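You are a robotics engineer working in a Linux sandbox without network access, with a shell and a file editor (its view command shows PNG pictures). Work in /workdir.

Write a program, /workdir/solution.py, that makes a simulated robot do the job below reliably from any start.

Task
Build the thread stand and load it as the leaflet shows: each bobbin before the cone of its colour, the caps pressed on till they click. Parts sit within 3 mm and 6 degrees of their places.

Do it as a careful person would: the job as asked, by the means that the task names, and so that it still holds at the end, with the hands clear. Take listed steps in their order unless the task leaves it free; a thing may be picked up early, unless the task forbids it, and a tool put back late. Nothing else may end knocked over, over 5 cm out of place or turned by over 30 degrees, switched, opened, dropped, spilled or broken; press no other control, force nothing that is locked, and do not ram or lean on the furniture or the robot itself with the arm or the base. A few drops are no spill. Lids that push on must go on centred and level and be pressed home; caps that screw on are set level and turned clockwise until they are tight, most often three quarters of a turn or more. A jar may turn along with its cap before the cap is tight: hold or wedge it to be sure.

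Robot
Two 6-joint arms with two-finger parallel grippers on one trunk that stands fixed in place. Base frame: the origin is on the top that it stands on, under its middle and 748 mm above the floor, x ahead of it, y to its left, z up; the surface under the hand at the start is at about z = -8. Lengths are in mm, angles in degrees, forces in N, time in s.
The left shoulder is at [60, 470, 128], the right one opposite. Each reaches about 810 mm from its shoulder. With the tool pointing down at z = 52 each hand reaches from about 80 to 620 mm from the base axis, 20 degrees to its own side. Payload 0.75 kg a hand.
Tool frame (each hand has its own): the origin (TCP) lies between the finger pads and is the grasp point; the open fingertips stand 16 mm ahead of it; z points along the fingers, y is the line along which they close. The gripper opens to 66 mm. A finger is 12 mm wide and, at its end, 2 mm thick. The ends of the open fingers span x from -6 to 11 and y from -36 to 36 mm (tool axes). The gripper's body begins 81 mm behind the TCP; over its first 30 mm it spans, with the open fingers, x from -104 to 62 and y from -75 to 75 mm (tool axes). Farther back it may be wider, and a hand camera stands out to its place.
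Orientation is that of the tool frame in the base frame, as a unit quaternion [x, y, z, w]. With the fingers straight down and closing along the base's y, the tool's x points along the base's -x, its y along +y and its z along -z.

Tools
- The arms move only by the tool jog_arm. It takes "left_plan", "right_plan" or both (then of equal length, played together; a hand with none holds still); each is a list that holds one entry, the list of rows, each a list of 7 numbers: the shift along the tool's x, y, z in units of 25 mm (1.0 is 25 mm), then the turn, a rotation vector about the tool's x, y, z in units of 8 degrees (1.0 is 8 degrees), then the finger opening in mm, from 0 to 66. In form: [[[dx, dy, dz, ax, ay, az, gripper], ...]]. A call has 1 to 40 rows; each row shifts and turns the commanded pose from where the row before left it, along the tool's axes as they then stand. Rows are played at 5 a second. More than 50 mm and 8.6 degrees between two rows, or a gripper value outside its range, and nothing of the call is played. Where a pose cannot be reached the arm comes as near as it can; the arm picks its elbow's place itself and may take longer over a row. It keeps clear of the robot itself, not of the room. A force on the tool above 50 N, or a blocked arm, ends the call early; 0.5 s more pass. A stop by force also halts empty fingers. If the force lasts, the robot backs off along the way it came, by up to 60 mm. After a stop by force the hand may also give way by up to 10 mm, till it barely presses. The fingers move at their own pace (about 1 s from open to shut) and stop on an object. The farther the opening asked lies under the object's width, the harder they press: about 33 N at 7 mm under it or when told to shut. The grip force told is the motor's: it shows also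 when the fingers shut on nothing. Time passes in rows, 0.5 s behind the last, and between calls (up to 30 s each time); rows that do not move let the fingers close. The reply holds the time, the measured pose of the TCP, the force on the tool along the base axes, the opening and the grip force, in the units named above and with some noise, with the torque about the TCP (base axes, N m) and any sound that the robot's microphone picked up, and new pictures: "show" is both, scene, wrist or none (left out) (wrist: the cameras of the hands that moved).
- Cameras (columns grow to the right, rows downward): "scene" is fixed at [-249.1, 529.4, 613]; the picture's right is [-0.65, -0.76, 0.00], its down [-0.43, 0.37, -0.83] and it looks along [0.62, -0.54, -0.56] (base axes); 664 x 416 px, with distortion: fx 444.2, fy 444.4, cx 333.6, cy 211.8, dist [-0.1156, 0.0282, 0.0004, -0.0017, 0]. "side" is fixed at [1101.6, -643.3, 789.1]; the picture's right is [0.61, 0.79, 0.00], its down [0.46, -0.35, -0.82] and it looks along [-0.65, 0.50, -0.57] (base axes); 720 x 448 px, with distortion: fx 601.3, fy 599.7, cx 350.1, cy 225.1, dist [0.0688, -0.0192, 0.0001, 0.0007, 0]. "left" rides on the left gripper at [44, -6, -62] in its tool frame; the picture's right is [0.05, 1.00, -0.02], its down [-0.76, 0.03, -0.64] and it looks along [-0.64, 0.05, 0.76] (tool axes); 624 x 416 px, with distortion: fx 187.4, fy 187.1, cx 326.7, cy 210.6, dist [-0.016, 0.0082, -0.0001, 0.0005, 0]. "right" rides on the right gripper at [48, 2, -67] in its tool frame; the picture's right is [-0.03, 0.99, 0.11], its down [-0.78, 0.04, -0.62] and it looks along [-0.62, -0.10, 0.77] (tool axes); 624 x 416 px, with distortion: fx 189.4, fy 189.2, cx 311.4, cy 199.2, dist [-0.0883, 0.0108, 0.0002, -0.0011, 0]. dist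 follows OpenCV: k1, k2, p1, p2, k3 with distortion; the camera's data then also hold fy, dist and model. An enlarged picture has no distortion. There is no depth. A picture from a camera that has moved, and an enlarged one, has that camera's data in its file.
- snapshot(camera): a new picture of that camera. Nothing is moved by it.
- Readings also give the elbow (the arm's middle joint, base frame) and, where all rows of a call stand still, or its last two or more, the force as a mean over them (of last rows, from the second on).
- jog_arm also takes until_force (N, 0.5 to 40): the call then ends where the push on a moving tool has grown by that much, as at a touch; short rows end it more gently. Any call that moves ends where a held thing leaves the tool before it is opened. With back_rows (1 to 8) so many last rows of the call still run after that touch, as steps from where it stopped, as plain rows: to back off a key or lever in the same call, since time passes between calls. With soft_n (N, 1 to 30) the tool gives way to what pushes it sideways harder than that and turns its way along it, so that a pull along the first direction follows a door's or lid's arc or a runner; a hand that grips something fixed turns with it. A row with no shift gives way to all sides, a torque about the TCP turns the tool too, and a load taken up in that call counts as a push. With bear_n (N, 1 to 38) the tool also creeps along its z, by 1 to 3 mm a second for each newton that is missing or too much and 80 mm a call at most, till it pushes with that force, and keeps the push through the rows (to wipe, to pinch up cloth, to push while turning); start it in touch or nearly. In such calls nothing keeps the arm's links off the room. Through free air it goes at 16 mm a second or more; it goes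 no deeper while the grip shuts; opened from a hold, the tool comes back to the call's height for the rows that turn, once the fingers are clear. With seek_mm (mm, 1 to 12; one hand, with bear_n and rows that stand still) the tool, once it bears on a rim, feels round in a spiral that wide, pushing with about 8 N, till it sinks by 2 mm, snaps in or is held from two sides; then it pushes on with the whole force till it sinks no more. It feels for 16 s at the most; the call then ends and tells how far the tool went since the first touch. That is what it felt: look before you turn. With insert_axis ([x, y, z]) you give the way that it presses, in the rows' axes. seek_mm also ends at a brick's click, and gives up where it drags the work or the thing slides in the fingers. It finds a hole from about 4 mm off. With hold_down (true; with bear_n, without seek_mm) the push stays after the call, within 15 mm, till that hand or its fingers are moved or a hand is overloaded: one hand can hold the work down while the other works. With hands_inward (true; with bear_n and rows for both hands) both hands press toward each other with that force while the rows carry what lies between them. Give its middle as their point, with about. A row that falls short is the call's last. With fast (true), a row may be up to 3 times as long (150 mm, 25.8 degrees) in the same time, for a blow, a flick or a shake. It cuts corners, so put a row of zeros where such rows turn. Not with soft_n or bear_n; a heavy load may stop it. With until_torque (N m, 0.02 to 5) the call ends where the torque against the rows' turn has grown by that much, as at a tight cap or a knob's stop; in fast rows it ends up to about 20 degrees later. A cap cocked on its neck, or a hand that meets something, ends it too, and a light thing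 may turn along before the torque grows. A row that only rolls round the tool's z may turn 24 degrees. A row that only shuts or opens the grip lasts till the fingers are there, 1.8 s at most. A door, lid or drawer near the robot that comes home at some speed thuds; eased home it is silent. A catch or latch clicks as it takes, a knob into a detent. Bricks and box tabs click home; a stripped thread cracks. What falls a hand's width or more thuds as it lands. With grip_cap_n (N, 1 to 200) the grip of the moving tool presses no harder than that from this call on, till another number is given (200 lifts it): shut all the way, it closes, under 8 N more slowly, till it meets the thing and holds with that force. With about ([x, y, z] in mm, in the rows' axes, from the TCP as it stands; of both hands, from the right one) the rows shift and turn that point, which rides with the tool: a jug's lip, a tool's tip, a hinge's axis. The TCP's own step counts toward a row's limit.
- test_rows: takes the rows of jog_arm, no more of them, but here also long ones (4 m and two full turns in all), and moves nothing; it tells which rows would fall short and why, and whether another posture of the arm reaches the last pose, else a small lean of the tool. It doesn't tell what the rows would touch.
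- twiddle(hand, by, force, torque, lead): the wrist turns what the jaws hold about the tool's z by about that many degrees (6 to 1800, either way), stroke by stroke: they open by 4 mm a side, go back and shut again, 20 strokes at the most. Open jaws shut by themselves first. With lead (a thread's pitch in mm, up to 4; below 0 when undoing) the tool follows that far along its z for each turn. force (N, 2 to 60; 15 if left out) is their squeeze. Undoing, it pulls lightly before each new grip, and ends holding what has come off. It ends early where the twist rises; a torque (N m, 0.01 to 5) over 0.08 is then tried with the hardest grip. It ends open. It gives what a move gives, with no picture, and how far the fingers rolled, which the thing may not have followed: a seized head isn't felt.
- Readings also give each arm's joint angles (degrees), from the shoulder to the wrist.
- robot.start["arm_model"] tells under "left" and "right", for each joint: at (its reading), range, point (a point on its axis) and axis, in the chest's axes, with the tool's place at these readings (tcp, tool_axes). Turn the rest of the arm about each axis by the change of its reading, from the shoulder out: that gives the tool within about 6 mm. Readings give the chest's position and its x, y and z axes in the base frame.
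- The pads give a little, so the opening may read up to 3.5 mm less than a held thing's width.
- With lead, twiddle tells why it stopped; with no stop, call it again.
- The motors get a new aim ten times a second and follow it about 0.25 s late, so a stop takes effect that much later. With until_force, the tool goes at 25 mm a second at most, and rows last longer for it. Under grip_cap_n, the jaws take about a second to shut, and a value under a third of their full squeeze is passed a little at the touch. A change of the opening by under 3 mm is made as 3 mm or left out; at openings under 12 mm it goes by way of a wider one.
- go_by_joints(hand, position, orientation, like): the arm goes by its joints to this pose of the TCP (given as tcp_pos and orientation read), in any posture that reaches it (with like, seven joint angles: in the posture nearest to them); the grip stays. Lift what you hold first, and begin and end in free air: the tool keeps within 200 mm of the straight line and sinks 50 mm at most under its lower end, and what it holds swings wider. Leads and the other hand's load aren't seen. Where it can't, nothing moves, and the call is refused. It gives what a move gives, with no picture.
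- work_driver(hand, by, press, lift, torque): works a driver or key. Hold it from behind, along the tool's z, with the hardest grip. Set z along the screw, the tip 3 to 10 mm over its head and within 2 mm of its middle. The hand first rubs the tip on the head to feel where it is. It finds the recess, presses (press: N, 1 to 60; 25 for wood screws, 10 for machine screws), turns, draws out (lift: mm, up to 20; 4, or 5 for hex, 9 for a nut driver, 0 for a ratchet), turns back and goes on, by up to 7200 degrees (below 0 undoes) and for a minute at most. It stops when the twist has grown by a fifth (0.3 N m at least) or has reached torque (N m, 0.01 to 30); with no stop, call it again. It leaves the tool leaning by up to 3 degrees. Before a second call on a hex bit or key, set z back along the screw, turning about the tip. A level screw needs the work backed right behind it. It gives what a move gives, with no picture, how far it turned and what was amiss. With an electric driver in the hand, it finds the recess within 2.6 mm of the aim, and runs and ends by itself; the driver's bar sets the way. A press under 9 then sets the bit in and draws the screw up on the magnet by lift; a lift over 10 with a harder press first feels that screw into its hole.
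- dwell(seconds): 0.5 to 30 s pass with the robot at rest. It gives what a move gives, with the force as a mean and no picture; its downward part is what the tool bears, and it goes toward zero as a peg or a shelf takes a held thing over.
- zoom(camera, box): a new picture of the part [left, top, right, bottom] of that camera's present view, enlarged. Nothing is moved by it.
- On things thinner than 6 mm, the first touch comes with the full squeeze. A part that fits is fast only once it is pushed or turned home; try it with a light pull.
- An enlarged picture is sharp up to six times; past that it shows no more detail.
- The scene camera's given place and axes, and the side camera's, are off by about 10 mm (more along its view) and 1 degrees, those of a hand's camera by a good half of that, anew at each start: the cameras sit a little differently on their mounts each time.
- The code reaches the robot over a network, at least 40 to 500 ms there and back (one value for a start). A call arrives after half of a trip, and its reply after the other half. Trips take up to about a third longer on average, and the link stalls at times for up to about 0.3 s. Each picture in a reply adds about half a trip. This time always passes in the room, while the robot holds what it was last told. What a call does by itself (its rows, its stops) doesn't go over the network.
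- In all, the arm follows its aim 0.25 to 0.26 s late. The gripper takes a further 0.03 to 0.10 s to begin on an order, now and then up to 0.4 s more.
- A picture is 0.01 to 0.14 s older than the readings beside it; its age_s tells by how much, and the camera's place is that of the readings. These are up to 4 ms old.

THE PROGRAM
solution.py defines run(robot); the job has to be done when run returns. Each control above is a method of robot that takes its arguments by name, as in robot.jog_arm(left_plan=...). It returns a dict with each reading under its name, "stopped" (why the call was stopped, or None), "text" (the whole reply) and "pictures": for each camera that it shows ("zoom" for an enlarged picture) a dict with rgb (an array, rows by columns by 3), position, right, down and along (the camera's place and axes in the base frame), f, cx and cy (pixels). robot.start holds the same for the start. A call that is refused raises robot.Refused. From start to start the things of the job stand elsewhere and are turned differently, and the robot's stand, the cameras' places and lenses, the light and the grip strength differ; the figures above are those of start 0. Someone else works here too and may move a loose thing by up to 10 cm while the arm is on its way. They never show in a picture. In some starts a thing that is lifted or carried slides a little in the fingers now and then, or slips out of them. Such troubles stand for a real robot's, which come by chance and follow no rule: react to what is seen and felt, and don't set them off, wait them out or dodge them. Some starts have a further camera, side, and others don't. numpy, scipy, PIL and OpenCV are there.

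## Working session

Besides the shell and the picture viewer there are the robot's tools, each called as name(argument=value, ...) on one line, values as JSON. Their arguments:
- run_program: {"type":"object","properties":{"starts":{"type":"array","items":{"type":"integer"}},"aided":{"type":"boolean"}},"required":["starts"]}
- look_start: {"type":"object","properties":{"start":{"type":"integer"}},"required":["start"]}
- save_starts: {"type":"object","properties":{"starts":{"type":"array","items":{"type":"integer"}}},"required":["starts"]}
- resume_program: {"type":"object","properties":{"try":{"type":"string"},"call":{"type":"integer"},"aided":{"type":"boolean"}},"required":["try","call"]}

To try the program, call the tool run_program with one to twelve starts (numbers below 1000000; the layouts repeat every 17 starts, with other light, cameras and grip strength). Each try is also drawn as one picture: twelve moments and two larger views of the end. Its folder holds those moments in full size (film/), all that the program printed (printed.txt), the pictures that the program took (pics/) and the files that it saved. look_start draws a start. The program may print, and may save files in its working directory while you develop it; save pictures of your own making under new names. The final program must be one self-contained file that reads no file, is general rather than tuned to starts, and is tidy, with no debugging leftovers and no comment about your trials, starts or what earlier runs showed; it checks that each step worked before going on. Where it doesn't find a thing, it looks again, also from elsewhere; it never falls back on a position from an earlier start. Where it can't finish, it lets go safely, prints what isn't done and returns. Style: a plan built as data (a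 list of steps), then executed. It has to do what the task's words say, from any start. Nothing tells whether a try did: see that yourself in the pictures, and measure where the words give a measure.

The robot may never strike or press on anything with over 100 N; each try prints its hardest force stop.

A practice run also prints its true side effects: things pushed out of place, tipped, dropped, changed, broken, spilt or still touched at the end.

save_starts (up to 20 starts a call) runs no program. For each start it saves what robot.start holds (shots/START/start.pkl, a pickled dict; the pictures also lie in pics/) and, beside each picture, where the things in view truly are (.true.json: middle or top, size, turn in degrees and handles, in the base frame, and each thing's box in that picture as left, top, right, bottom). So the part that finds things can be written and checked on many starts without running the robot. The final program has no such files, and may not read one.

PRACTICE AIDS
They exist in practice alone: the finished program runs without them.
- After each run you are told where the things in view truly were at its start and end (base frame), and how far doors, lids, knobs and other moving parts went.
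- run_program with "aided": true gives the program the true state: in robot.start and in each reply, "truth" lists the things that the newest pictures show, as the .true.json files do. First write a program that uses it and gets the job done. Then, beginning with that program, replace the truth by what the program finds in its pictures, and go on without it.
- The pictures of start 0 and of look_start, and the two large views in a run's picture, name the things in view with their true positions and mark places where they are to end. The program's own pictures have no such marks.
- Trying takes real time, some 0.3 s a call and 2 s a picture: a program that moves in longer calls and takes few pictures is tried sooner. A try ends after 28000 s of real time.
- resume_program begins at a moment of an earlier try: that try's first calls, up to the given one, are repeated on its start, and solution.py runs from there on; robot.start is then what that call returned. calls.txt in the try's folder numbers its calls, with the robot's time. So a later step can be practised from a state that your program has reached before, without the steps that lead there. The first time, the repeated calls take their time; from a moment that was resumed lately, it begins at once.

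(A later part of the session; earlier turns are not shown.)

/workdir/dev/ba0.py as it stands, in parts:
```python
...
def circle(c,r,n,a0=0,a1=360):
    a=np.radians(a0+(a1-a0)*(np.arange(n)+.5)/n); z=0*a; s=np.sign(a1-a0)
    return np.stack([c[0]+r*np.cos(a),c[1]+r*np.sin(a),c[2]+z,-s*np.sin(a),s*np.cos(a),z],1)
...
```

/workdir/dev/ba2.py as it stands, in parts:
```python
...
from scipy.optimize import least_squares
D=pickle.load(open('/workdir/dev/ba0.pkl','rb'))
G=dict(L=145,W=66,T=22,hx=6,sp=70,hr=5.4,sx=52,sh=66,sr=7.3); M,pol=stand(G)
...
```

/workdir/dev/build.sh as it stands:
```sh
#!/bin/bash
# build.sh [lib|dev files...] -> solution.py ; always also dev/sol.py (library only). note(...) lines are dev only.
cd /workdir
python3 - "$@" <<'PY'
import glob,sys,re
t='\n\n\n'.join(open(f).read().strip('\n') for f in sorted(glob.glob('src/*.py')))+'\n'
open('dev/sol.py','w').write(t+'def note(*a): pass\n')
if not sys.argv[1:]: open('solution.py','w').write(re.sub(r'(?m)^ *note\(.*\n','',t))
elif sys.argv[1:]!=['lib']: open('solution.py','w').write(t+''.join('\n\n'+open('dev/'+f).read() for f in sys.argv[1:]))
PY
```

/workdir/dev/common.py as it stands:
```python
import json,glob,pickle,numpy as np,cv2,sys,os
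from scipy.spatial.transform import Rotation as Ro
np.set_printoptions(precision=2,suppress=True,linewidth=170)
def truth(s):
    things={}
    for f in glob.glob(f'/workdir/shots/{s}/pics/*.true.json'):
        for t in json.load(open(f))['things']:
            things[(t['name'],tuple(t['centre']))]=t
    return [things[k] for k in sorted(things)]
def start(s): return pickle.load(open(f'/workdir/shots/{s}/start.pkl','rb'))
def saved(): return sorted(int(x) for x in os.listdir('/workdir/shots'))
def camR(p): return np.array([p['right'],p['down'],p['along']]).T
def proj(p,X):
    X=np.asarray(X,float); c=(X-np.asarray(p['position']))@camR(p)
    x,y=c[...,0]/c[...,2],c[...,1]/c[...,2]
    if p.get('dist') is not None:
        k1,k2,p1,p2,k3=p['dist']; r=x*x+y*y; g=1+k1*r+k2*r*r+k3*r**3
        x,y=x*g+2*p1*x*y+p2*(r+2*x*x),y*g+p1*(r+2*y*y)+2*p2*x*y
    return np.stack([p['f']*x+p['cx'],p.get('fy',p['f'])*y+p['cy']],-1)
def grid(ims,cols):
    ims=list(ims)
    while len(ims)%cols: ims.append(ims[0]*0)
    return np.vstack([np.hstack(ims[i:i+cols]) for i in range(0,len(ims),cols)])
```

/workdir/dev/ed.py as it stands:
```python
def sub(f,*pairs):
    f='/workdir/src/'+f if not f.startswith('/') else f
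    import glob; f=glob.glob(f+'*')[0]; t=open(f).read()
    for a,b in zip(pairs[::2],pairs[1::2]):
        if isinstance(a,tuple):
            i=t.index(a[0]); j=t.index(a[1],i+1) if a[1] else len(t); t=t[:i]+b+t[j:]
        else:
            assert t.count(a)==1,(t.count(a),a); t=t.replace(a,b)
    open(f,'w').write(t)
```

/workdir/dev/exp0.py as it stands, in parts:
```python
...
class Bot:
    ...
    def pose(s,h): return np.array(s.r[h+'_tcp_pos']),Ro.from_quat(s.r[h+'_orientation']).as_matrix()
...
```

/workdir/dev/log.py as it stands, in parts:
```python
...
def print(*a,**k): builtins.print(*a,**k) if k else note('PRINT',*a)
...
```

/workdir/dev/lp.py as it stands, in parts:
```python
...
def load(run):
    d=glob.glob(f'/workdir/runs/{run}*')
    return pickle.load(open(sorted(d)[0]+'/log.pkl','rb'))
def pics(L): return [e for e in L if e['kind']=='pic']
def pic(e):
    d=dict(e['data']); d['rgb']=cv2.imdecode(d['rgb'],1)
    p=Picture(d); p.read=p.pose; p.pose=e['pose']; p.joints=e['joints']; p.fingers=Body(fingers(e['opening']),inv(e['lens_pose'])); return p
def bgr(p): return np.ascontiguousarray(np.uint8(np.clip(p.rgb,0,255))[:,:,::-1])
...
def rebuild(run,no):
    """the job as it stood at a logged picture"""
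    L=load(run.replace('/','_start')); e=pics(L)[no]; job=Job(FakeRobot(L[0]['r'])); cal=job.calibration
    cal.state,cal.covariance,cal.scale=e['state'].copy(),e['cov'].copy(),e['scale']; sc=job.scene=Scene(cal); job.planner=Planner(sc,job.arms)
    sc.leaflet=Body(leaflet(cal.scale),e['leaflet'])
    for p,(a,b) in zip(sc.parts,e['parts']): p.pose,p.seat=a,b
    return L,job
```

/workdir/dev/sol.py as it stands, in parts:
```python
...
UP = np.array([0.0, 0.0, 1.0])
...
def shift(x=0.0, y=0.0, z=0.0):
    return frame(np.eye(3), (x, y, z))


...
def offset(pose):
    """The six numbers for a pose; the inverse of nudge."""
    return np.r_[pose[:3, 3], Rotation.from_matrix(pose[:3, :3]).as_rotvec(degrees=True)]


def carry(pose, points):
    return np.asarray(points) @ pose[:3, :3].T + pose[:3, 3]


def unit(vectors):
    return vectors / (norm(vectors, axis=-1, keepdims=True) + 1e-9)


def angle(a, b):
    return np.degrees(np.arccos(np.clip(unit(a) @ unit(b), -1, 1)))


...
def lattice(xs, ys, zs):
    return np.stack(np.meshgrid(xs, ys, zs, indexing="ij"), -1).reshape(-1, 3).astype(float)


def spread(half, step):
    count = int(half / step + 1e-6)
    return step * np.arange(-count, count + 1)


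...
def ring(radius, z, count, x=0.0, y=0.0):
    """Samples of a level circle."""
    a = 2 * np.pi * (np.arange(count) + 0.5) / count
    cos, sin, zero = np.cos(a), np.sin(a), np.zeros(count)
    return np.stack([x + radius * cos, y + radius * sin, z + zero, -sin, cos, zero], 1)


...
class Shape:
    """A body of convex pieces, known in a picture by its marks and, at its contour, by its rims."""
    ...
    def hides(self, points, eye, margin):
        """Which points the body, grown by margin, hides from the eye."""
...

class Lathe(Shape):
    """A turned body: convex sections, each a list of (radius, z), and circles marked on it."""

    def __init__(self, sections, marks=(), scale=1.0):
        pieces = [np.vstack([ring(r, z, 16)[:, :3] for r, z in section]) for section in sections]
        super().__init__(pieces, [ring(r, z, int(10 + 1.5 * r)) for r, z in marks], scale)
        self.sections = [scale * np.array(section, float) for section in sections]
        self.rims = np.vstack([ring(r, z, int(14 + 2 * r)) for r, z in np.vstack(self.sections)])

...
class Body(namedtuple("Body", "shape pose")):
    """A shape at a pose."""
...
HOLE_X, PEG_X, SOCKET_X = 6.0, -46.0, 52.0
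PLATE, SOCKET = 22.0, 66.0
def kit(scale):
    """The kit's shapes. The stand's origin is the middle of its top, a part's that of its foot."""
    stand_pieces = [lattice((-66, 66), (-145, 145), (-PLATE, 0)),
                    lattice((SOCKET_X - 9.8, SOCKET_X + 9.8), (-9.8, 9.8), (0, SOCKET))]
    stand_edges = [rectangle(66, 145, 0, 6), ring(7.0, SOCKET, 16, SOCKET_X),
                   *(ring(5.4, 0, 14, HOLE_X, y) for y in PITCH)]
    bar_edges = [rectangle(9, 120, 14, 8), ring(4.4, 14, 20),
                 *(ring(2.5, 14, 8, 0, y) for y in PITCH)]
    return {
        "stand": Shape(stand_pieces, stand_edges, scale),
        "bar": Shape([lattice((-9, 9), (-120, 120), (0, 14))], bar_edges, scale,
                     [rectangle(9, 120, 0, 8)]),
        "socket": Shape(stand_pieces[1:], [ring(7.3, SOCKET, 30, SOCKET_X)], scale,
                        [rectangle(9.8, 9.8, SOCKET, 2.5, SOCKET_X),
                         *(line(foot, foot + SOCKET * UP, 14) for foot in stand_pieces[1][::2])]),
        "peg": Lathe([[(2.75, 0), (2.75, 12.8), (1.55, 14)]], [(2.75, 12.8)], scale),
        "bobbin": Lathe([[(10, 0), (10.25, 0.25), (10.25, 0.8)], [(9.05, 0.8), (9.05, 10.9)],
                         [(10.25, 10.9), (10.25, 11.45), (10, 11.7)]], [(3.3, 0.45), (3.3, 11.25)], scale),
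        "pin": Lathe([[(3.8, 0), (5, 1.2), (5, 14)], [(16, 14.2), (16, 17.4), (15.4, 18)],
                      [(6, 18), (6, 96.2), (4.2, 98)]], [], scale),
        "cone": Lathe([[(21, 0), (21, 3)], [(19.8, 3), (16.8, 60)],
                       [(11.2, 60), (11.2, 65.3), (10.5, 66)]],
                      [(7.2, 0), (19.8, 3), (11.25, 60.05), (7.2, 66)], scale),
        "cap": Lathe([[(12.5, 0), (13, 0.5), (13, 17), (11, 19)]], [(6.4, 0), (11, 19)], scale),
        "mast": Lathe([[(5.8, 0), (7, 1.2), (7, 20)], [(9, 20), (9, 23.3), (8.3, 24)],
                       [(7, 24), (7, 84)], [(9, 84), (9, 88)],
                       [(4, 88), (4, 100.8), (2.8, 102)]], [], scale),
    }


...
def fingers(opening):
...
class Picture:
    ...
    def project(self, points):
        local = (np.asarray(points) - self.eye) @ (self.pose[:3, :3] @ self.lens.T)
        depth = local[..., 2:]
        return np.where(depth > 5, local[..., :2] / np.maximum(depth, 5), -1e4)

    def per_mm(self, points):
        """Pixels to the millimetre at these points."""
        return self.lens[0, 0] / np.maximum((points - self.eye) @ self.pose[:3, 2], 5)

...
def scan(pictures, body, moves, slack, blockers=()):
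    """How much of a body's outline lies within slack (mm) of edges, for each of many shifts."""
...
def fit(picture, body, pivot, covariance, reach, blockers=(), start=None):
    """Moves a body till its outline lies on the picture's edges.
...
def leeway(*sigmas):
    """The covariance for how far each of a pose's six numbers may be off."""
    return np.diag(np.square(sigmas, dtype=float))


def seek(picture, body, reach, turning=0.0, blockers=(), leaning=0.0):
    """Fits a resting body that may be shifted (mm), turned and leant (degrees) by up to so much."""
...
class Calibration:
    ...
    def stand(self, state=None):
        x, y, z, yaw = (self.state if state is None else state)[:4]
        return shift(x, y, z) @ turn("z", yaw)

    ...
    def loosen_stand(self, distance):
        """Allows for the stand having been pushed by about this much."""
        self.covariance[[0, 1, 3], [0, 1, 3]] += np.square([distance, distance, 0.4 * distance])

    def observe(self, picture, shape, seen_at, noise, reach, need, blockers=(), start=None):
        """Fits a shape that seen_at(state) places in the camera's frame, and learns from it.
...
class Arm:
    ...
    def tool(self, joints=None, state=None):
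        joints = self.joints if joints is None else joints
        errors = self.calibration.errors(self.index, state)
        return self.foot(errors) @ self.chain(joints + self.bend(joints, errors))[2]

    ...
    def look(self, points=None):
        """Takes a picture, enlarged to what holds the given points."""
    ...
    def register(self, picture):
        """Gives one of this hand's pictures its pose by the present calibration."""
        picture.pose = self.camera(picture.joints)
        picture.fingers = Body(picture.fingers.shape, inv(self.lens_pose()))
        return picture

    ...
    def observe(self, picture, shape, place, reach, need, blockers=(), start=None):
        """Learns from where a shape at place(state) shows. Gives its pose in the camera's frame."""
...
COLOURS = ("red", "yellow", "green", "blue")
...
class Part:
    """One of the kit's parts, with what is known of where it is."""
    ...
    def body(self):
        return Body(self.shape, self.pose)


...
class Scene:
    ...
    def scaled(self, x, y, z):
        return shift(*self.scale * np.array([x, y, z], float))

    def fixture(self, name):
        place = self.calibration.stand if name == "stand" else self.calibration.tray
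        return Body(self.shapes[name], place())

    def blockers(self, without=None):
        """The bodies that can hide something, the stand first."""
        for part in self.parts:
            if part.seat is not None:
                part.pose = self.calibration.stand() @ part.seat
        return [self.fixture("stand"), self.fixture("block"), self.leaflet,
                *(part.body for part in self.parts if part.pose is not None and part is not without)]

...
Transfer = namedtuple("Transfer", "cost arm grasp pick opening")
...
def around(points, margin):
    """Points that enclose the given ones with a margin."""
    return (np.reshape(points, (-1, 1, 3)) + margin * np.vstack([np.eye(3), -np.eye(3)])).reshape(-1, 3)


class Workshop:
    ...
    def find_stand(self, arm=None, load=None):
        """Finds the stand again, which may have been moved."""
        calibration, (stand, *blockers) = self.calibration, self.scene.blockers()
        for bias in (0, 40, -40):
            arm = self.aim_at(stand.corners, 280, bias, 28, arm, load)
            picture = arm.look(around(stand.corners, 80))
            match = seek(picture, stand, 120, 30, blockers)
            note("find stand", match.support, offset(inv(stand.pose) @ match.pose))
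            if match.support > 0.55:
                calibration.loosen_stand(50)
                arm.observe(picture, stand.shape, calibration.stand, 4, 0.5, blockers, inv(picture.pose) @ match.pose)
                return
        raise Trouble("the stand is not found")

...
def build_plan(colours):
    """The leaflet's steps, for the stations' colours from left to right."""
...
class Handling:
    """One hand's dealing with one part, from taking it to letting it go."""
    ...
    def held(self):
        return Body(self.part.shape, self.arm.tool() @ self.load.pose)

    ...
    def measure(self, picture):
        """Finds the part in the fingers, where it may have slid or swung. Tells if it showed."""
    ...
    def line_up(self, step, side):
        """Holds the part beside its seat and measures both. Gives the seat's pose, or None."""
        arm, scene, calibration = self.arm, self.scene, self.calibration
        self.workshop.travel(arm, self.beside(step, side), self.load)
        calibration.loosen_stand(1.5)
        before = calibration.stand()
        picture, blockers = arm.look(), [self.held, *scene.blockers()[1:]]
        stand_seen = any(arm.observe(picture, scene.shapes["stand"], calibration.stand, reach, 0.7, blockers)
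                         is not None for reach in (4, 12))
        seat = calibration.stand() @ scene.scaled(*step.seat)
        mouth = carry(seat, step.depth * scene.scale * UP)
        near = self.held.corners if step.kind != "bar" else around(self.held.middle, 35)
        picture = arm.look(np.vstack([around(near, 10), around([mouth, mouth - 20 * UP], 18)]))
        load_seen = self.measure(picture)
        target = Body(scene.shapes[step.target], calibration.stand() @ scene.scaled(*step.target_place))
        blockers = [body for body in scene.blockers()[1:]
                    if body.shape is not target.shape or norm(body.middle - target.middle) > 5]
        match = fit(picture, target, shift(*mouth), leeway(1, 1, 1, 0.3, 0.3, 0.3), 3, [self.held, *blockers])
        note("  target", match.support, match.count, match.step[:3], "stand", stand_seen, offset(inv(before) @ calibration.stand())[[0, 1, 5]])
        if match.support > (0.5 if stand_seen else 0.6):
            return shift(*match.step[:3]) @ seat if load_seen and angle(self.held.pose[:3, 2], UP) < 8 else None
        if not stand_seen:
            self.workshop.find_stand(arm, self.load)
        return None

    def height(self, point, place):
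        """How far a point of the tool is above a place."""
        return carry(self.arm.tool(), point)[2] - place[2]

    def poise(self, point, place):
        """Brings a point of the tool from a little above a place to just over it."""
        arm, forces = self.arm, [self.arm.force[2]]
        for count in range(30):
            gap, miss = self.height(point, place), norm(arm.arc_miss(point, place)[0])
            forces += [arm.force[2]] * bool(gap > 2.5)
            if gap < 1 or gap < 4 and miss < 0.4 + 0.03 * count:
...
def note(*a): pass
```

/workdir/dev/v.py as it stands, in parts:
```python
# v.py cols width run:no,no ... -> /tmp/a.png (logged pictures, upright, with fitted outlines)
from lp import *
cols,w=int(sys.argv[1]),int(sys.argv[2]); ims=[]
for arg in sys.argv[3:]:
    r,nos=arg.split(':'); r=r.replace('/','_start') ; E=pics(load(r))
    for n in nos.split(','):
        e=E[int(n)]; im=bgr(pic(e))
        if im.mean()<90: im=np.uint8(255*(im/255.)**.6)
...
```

View /tmp/a.png

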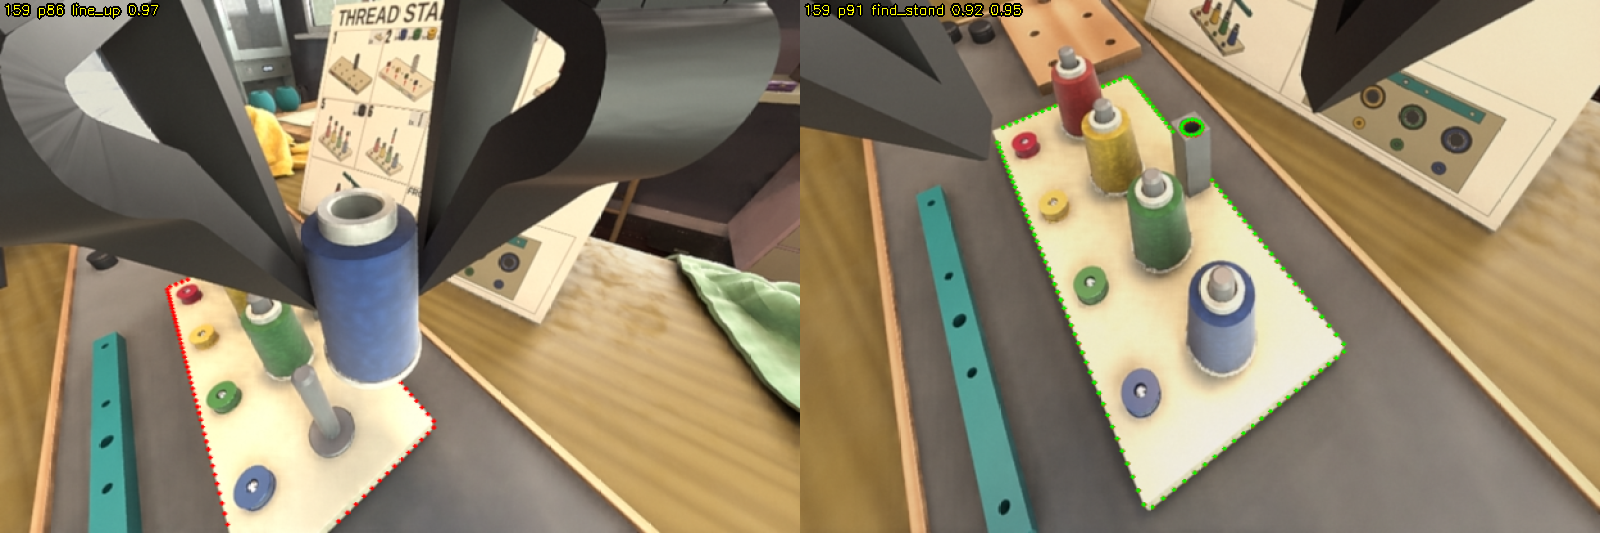

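```bash
cd /workdir/dev && cat > /tmp/e.py <<'EOF'
import sys; sys.path.insert(0,'/workdir/dev')
from ed import sub
sub('10','class Lathe(Shape):','''class Plate(Shape):
    """A pale plate. Where its side shows as a thin strip, the top's edge cannot be told and is left out."""

    def outline(self, eye):
        samples = super().outline(eye)
        strip = PLATE * abs(unit(np.cross(samples[:, 3:6], samples[:, :3] - eye))[:, 2])
        covered = self.hides(samples[:, :3] - 0.9 * PLATE * self.scale * UP, eye, -0.05)
        return samples[covered | (strip < 1) | (strip > 7)]


class Lathe(Shape):''','"stand": Shape(','"stand": Plate(')
sub('60','''        if not stand_seen:
            self.workshop.find_stand(arm, self.load)
''','''        self.workshop.find_stand(arm, self.load)
''')
sub('55','''        calibration, (stand, *blockers) = self.calibration, self.scene.blockers()
''','''        calibration, (stand, *others) = self.calibration, self.scene.blockers()
''','''            match = seek(picture, stand, 120, 30, blockers)
''','''            blockers = others + [Body(load.shape, arm.tool() @ load.pose)] if load else others
            match = seek(picture, stand, 120, 30, blockers)
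''')
EOF
python3 /tmp/e.py && ./build.sh lib && cat > margins.py <<'EOF'
# margins.py runs... : distribution of the checks' values by kind
import sys,re,glob,numpy as np
from collections import defaultdict
np.set_printoptions(precision=2,suppress=True,linewidth=150)
num=lambda s:[float(x) for x in re.findall(r'-?\d+\.?\d*',s)]
D=defaultdict(lambda:defaultdict(list)); n=np.linalg.norm
for a in sys.argv[1:]:
  for f in sorted(glob.glob('/workdir/runs/'+a+'*/o.txt')):
    for l in open(f):
        m=re.match(r'\[(\d+) p(-?\d+)\] +(\S+) ?(.*)',l)
        if not m: continue
        c,p,k,r=m.groups(); w=r.split(); v=num(r); tag=f.split('/')[3][9:]+'p'+p
        def add(name,x): D[name][kind].append((x,tag))
        if k=='pick':
            kind=w[1]
            if v[1]>.58: add('pick sup',-v[1])
        elif k=='load': add('load sup',-v[0])
        elif k=='target': add('target sup',-v[0]); add('target shift',n(v[2:4])); add('stand shift',n(v[5:7]))
        elif k=='home': add('home z',v[2])
        elif k=='sits': kind=w[1]; add('sits sup',-v[-7]); add('sits xy',n(v[-6:-4])); add('sits z',abs(v[-4])); add('sits ang',n(v[-3:]))
for name,d in D.items(): print(f'{name:12s}',' | '.join('%s %.2f %.2f %s'%(k[:3],abs(np.median([x for x,_ in v])),abs(max(v)[0]),max(v)[1]) for k,v in d.items()))
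EOF
python3 margins.py 022 023
cat > /tmp/t.py <<'EOF'
import sys; sys.path.insert(0,'/workdir/dev')
from lp import *
np.set_printoptions(precision=1,suppress=True,linewidth=170)
for run in ('023/159','023/153','023/161','022/150'):
    L=load(run.replace('/','_start')); E=pics(L); import lp; lp.load=lambda r:L; out={0:[],1:[]}
    for e in E:
        if e['tag']=='line_up' and e['fits'] and e['fits'][0]['name']=='stand':
          for k in (0,1):
            _,job=rebuild(run,e['no']); arm=job.arms[e['hand']=='right']; cal=job.calibration; b=cal.stand(); sh=job.scene.shapes['stand']
            if k==0: sh.__class__=Shape
            f=E[e['no']+1]['fits'][0]; held=Body(job.scene.shapes[f['name']],f['pose'])
            r=arm.observe(pic(e),sh,cal.stand,4,.7,[held,*job.scene.blockers()[1:]])
            out[k].append(offset(inv(b)@cal.stand())[1] if r is not None else np.nan)
    print(run); print(np.array(out[0])); print(np.array(out[1]))
EOF
python3 /tmp/t.py
```

```text
pick sup     bob 0.93 0.87 163p42 | pin 0.90 0.80 147p67 | con 0.90 0.75 143p82 | cap 0.88 0.64 161p95 | mas 0.79 0.71 159p167 | bar 0.92 0.91 164p125
load sup     bob 0.91 0.79 155p26 | pin 0.93 0.71 149p65 | con 0.88 0.78 153p87 | cap 0.91 0.64 161p103 | mas 0.78 0.66 140p125 | bar 0.93 0.89 153p122
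target sup   bob 0.87 0.62 158p43 | pin 0.99 0.76 164p68 | con 0.94 0.77 140p78 | cap 0.94 0.00 150p117 | mas 0.95 0.83 149p119 | bar 0.63 0.55 145p123
target shift bob 0.30 1.00 137p56 | pin 0.32 2.98 164p68 | con 0.72 3.69 159p125 | cap 0.59 1.63 156p121 | mas 0.86 1.28 155p117 | bar 0.67 1.25 158p123
stand shift  bob 0.45 2.06 140p30 | pin 0.50 1.94 152p66 | con 0.50 2.92 159p87 | cap 0.44 4.00 137p106 | mas 0.32 0.64 152p123 | bar 0.50 1.65 164p127
home z       bob 1.55 5.10 150p40 | pin 0.50 1.90 147p53 | con 0.10 5.00 143p73 | cap 2.20 4.10 156p108 | mas 2.30 0.30 149p120 | bar 1.40 0.30 161p121
sits sup     bob 0.94 0.89 156p40 | pin 0.91 0.84 164p70 | con 0.88 0.81 164p82 | cap 0.89 0.76 161p112 | mas 0.71 0.61 150p146 | bar 0.87 0.80 158p125
sits xy      bob 0.61 3.04 140p27 | pin 0.61 2.06 149p57 | con 2.15 5.56 159p93 | cap 0.50 1.70 159p148 | mas 0.97 2.91 161p117 | bar 0.85 1.66 137p139
sits z       bob 1.50 3.10 150p42 | pin 0.40 1.20 143p50 | con 0.20 0.60 161p88 | cap 2.40 3.00 155p108 | mas 0.70 1.70 137p132 | bar 0.20 1.50 164p129
sits ang     bob 0.20 0.72 150p42 | pin 0.30 1.02 137p64 | con 1.06 1.36 145p82 | cap 0.20 0.36 163p109 | mas 0.32 0.95 150p146 | bar 0.50 0.85 140p135
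023/159
[-0.7  1.   1.2  0.3  0.6 -0.3  0.3 -0.4  0.1 -1.1  0.3 -2.9 -0.3 -0.4 -0.6 -0.4  4.   0.2  0.2  0.  -0.5  0.3 -1.1]
[-0.7  1.   1.2  0.1  0.6 -0.3  0.3 -0.4  0.1 -1.1  0.3 -0.   1.2  0.9  0.8  0.8  3.9  0.2  0.2  0.  -0.5  0.3 -1.1]
023/153
[ 0.2  0.4  0.1  0.1  0.1  0.  -0.2 -0.4  nan -0.4  0.  -0.5  1.1  0.4 -0.3 -0.4  0.4 -0.1]
[ 0.2  0.4  0.1 -0.4  0.1  0.  -0.2 -0.4  nan -0.4  0.   0.   1.1  0.4 -0.3 -0.4  0.4 -0.1]
023/161
[-0.  -0.1  0.1  0.2 -0.4  0.2 -0.2  0.  -0.5 -0.1  0.4 -0.4  0.1 -0.1  0.5 -0.2  0.1  nan]
[-0.  -0.1  0.1 -0.1 -0.4  0.2 -0.2  0.  -0.5 -0.1  0.4  0.   0.1 -0.1  0.5 -0.2  0.1  nan]
022/150
[-0.9  1.3  1.6  0.7  1.2  0.2 -0.5 -0.1  0.  -1.2 -0.5  0.4 -2.4  3.   0.4  0.2 -0.5  0.  -0.3  0.3  0.1  0.1 -0.   0.1  0.3]
[-0.9  1.3  1.6  0.8  1.2  0.2 -0.5 -0.1  0.  -1.2 -0.5  0.4  0.4  3.   0.4  0.2 -0.5  0.  -0.3  0.3  0.1  0.1 -0.   0.1  0.3]
```

```bash
cd /workdir/dev && python3 v.py 3 520 023/161:95,103 023/158:43 023/164:68 022/140:125 022/143:73; grep -h "cap" ../runs/023_start161/o.txt | grep "found\|pick\|maybe\|closer" | cut -c1-90; grep -h "found" ../runs/02[23]*/o.txt | grep -v PRINT | awk '{k=$5; v=$6; if(!(k in m)||v<m[k]) m[k]=v} END{for(k in m) print k, m[k]}'; grep -c "refuted" ../runs/023*/o.txt
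```

```text
[47 p20]   maybe cap 0.83
[47 p20] found grey cap 0.83 [-64.6 424.3 -26.0] 1.00
[47 p20]   maybe cap 0.81
[47 p20] found grey cap 0.81 [-63.4 217.1 -20.4] 1.00
[47 p20]   maybe cap 0.78
[47 p20] found grey cap 0.78 [-126.7 269.1 -20.5] 1.00
[47 p20]   maybe cap 0.78
[47 p20] found grey cap 0.78 [-126.9 200.9 -20.4] 1.00
[444 p89] pick grey cap left 0.54 0.85 [0.7 0.1 0.4] tilt 25.00 True
[495 p95] pick grey cap left 0.06 0.64 [0.7 -0.5 0.1] tilt 5.00 True
[543 p101] pick grey cap left 0.00 0.69 [0.7 -0.8 0.1] tilt 5.00 True
[588 p107] pick grey cap left 0.05 0.85 [1.1 -0.3 1.3] tilt 5.00 False
cap 0.77
bobbin 0.78
pin 0.70
mast 0.76
cone 0.79
bar 0.78
../runs/023_start153/o.txt:0
../runs/023_start155/o.txt:0
../runs/023_start156/o.txt:0
../runs/023_start158/o.txt:0
../runs/023_start159/o.txt:0
../runs/023_start161/o.txt:0
../runs/023_start163/o.txt:0
../runs/023_start164/o.txt:0
```

View /tmp/a.png

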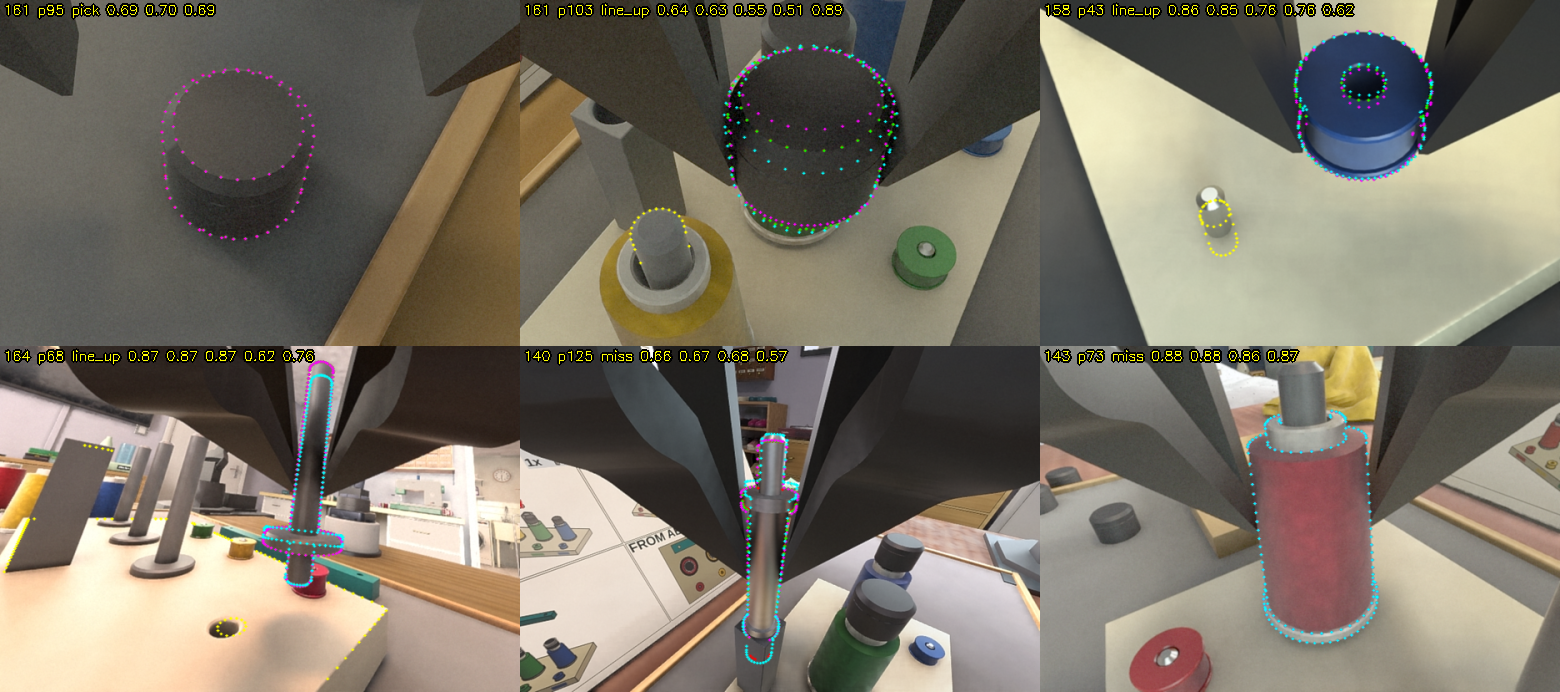

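```bash
cd /workdir/dev && cat > /tmp/e.py <<'EOF'
import sys; sys.path.insert(0,'/workdir/dev')
from ed import sub
sub('10','''        "socket": Shape(''','''        "hole": Shape([lattice((-9, 9), (-9, 9), (-PLATE, 0))], [ring(5.4, 0, 30)], scale),
        "socket": Shape(''')
sub('60',('        calibration.loosen_stand(1.5)','    def height('),'''        calibration.loosen_stand(1.5)
        picture, (stand, *others) = arm.look(), scene.blockers()
        stand_seen = any(arm.observe(picture, stand.shape, calibration.stand, reach, 0.7, [self.held, *others])
                         is not None for reach in (4, 12))
        seat = calibration.stand() @ scene.scaled(*step.seat)
        mouth = carry(seat, step.depth * scene.scale * UP)
        near = self.held.corners if step.kind != "bar" else around(self.held.middle, 35)
        picture = arm.look(np.vstack([around(near, 10), around([mouth, mouth - 20 * UP], 18)]))
        load_seen = self.measure(picture)
        support, move = self.find_target(picture, step, mouth)
        note("  target", support, 0, move, "stand", stand_seen, offset(inv(stand.pose) @ calibration.stand())[[0, 1, 5]])
        if support < (0.5 if stand_seen else 0.6):
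            self.workshop.find_stand(arm, self.load)
            return None
        return shift(*move) @ seat if load_seen and angle(self.held.pose[:3, 2], UP) < 8 else None

    def find_target(self, picture, step, mouth):
        """How well the body shows that the part goes on or into, and how far off its mouth is."""
        shape = self.scene.shapes[step.target]
        target = Body(shape, self.calibration.stand() @ self.scene.scaled(*step.target_place))
        blockers = [body for body in (self.held, *self.scene.blockers()[1:])
                    if body.shape is not shape or norm(body.middle - target.middle) > 5]
        moves, found = lattice(spread(5, 0.5), spread(5, 0.5), [0]), []
        scores = scan([picture], target, moves, 0.6, blockers) - 0.01 * norm(moves, axis=1)
        for move in (0 * UP, moves[scores.argmax()]):
            match = fit(picture, Body(shape, shift(*move) @ target.pose), shift(*mouth + move),
                        leeway(1, 1, 1, 0.3, 0.3, 0.3), 3 - min(norm(move), 1.5), blockers)
            found.append((match.support - 0.08 * move.any(), move + match.step[:3]))
        return max(found, key=lambda entry: entry[0])

''')
EOF
python3 /tmp/e.py && ./build.sh lib && cat > tg.py <<'EOF'
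# tg.py : re-fit the seats of logged line-ups and compare with where the part really went in
from lp import *
import lp,re
from collections import defaultdict
np.set_printoptions(precision=2,suppress=True,linewidth=170)
num=lambda s:[float(x) for x in re.findall(r'-?\d+\.?\d*',s)]
D=defaultdict(list); ld=lp.load; plan=build_plan(COLOURS)
for d in sorted(glob.glob('/workdir/runs/02[23]_*')):
    run=d.split('/')[-1]; L=ld(run); E=pics(L); lp.load=lambda r:L
    for l in open(d+'/o.txt'):
        m=re.match(r'\[(\d+) p(-?\d+)\] +(\S+) ?(.*)',l); c,p,k,r=m.groups()
        if k=='target': no=int(p); old=np.array(num(r)[2:5]); sup=num(r)[0]
        if k!='miss': continue
        real=old+num(r)[:3]; e=E[no]; _,job=rebuild(run,no); arm=job.arms[e['hand']=='right']; arm.joints=e['joints']; sc=job.scene
        f=max(e['fits'][:4],key=lambda f:f['support']); st=job.calibration.stand()
        step=min((s for s in plan if s.kind==f['name']),key=lambda s:norm((st@sc.scaled(*s.seat))[:2,3]-f['pose'][:2,3]))
        h=Handling(job,Part(step.kind,'',sc.shapes[step.kind]),Transfer(0,arm,inv(f['pose'])@arm.tool(),None,0))
        P=pic(e); P.fingers=Body(fingers(e['opening']+4),P.fingers.pose); mouth=carry(st@sc.scaled(*step.seat),step.depth*sc.scale*UP)
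        u=unit((mouth-arm.shoulder)[:2]); R=np.array([u,[-u[1],u[0]]])
        for name,s in [(step.kind,step)]+[('hole',step._replace(target='hole',target_place=(*step.seat[:2],0)))]*(step.kind=='pin'):
            s2,mv=h.find_target(P,s,mouth); D[name].append([*R@(old-real)[:2],*R@(mv-real)[:2],sup,s2,mv[2]])
            if norm((mv-old)[:2])>1.2: print(run,no,name,'old',sup,old,'new %.2f'%s2,mv,'real',real[:2])
for k,v in D.items():
    v=np.array(v); print(k,len(v),'old',v[:,:2].mean(0),v[:,:2].std(0),'new',v[:,2:4].mean(0),v[:,2:4].std(0),'minsup',v[:,4:6].min(0),'z',v[:,6].mean().round(2),v[:,6].std().round(2))
EOF
python3 tg.py
```

```text
023_start158 43 bobbin old 0.62 [-0.5  0.4 -0.4] new 0.85 [-0.06  3.73 -0.35] real [-1.7  0.1]
023_start164 68 pin old 0.76 [-2.3 -1.9 -1.1] new 0.77 [ 1.74 -0.99  0.14] real [-1.7 -1.4]
023_start164 68 hole old 0.76 [-2.3 -1.9 -1.1] new 0.94 [ 1.29 -1.5  -0.38] real [-1.7 -1.4]
bobbin 64 old [ 0.27 -0.08] [0.48 0.28] new [ 0.32 -0.05] [0.66 0.28] minsup [0.62 0.72] z -0.06 0.15
pin 63 old [-0.12 -0.14] [0.58 0.68] new [-0.1  -0.08] [0.62 0.78] minsup [0.76 0.77] z 0.56 0.3
hole 63 old [-0.12 -0.14] [0.58 0.68] new [-0.17 -0.12] [0.64 0.61] minsup [0.76 0.33] z 0.43 0.36
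cone 64 old [-0.49 -0.13] [0.77 0.52] new [-0.48 -0.14] [0.78 0.52] minsup [0.77 0.77] z 0.24 0.45
cap 60 old [-1.01  0.02] [0.67 0.39] new [-1.01  0.02] [0.68 0.39] minsup [0.64 0.64] z 0.29 0.21
mast 17 old [-1.25  0.03] [1.59 0.44] new [-1.25  0.05] [1.6  0.44] minsup [0.83 0.83] z 1.59 0.28
bar 15 old [-0.34 -0.08] [1.04 0.52] new [-0.34 -0.07] [1.03 0.51] minsup [0.59 0.59] z 0.24 0.65
```

```bash
cd /workdir/dev && grep " p4[2-9]\]" ../runs/023_start158/o.txt | cut -c1-110 | grep -v " off \| at "; grep " p6[89]\]\| p7[0-3]\]" ../runs/023_start164/o.txt | cut -c1-110 | grep -v " off \| at "; python3 v.py 3 520 023/158:42,43,44 023/164:67,69,70
```

```text
[157 p43]   load 0.86 102 [1.0 0.4 1.8 -0.5 0.1 0.1]
[157 p43]   target 0.62 41 [-0.5 0.4 -0.4] stand True [0.3 -1.8 0.0]
[161 p43]     poise 3 3.75 [-0.3 0.2] [0.1 -0.5 1.8] 2.30
[164 p43]   peck [-0.2 1.9 -0.1] 6.20 0.39
[165 p43]   wiggle [-2.0 -0.2 -6.0] -1.00 1.53
[169 p44]   load 0.86 103 [0.2 0.0 -0.0 0.7 0.2 -0.0]
[169 p44]   miss [-1.2 -0.3 2.0] 1.91
[169 p44]    press 10 5.90 [-1.2 -0.3 2.0]
[171 p44]   home [-1.1 -0.3 2.1] False
[173 p45]   free [-3.0 2.5 2.0] 0.63
[177 p46]   free [-2.0 2.0 0.0] 0.65
[180 p47]   sits blue bobbin None 0.94 [-1.3 -0.1 1.5 -0.1 0.0 0.0]
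[183 p48] pick grey pin left 0.59 0.93 [0.1 -0.0 0.9] tilt 35.00 True
[316 p68]   load 0.87 157 [-0.6 -0.3 1.2 -0.6 -0.6 -0.0]
[316 p68]   target 0.76 87 [-2.3 -1.9 -1.1] stand False [-0.0 0.0 0.0]
[321 p68]     poise 4 2.19 [-0.1 -0.2] [-1.9 1.7 1.9] 1.70
[323 p68]   peck [1.8 -1.0 0.5] 5.20 0.84
[324 p68]   wiggle [0.3 -0.9 0.2] 3.90 1.19
[328 p68]   wiggle [-1.5 0.5 -5.8] 0.20 1.16
[331 p69]   load 0.90 136 [-0.3 1.4 -0.6 2.0 -0.2 -0.0]
[331 p69]   miss [0.6 0.5 1.2] 0.95
[332 p69]       push 11.80 [1.0 0.6 0.5]
[332 p69]    press 30 11.80 [1.0 0.6 0.5]
[334 p69]   home [1.0 1.0 0.6] False
[338 p70]   sits grey pin None 0.84 [-0.4 -0.4 0.2 -0.2 -0.1 -0.0]
[342 p71] pick red cone right 0.27 0.90 [0.9 0.6 1.2] tilt 25.00 True
[350 p73]   load 0.81 168 [-0.3 0.1 1.6 0.1 1.1 -0.0]
[350 p73]   target 0.97 40 [-0.6 0.3 0.1] stand True [-1.2 -1.6 0.3]
[361 p73]     poise 10 3.88 [0.4 -0.1] [0.4 -0.7 0.0] 1.50
[367 p73]   peck [-1.5 0.7 -9.9] -3.00 1.83
```

View /tmp/a.png

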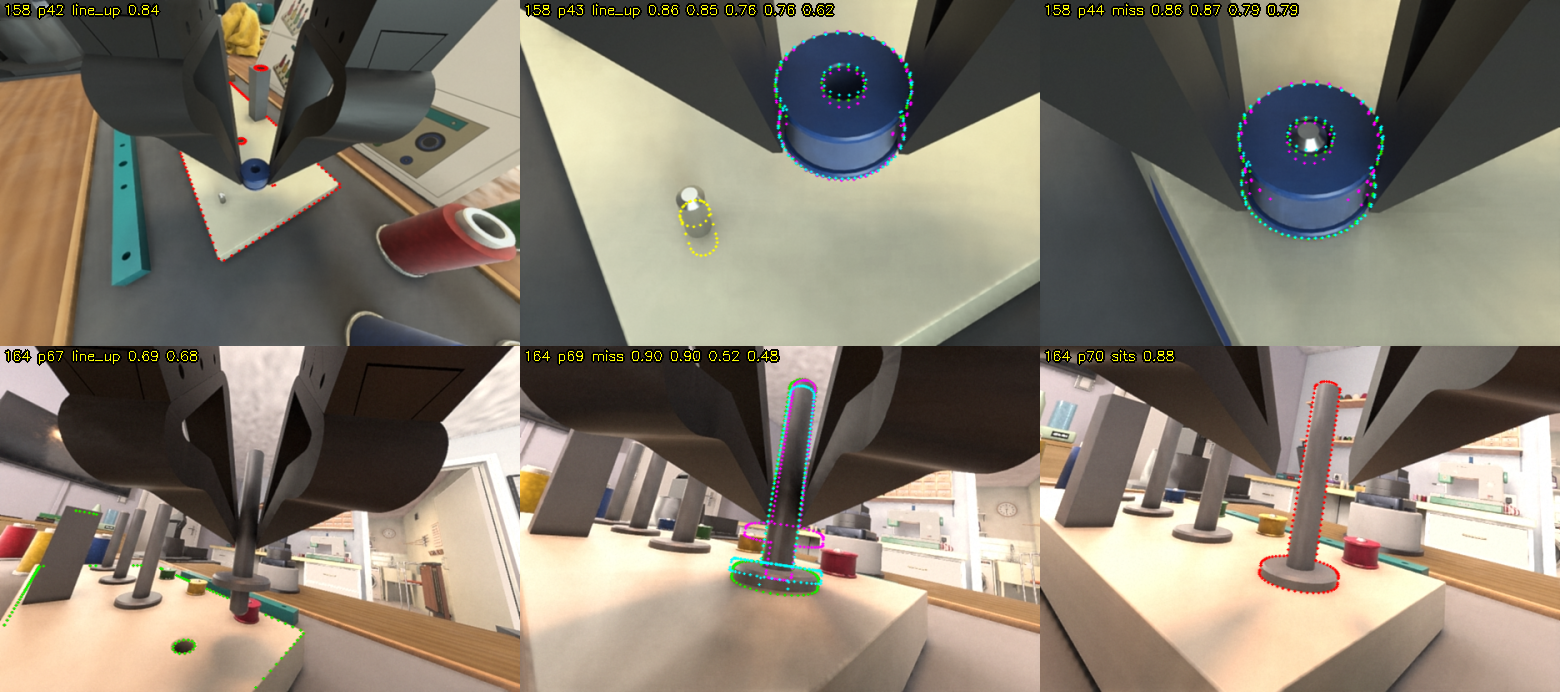

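```bash
cd /workdir/dev && grep "target" ../runs/023_start158/o.txt | cut -c1-110 | head -7; cat > /tmp/t.py <<'EOF'
import sys; sys.path.insert(0,'/workdir/dev')
from lp import *
np.set_printoptions(precision=2,suppress=True,linewidth=170)
ims=[]
for no in (42,43,47):
    L,job=rebuild('023/158',max(no,43)); e=pics(L)[no]; arm=job.arms[e['hand']=='right']; p=arm.register(pic(e)); sc=job.scene; st=job.calibration.stand()
    print(no,e['joints'],e['data'].get('age_s'),e['data']['f'],e['data']['cx'],e['data']['cy'])
    sc.shapes['stand'].__class__=Shape
    px=np.vstack([p.outline(sc.fixture('stand'))[1],p.outline(Body(sc.shapes['peg'],st@sc.scaled(PEG_X,-105,0)))[1]])
    c=p.project(carry(st@sc.scaled(PEG_X,-120,0),[0,0,0])); k=560/(90*p.per_mm((st@sc.scaled(PEG_X,-105,0))[:3,3]))
    M=np.array([[-k,0,280+k*c[0]],[0,-k,280+k*c[1]]]); im=cv2.warpAffine(bgr(p),M,(560,560),flags=cv2.INTER_CUBIC)
    for u,v in px@M[:,:2].T+M[:,2]: cv2.circle(im,(int(u*16),int(v*16)),24,(0,0,255),-1,cv2.LINE_AA,4)
    ims.append(im)
cv2.imwrite('/tmp/a.png',np.hstack(ims))
EOF
python3 /tmp/t.py
```

```text
[63 p25]   target 0.79 44 [-0.2 -0.0 -0.4] stand True [-0.4 0.1 -0.1]
[94 p31]   target 0.90 42 [-0.0 0.4 -0.2] stand True [0.2 0.6 -0.0]
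[124 p37]   target 0.93 41 [-0.0 0.3 -0.0] stand True [0.0 0.5 -0.0]
[157 p43]   target 0.62 41 [-0.5 0.4 -0.4] stand True [0.3 -1.8 0.0]
[191 p50]   target 1.00 51 [0.1 0.2 0.6] stand True [-0.1 0.8 -0.4]
[221 p55]   target 1.00 68 [0.4 -0.1 0.4] stand True [-0.1 -0.5 -0.0]
[255 p60]   target 0.98 64 [0.3 0.1 0.5] stand True [0.0 -0.4 0.0]
42 [52.44 27.31 87.85  1.55 59.05 -6.08] 0.095 176.3 315.9 214.6
43 [52.44 27.31 87.85  1.55 59.05 -6.08] 0.076 792.1 228.3 330.2
47 [56.08 27.08 88.96  0.3  59.75 -2.78] 0.098 830.9 283.1 373.7
```

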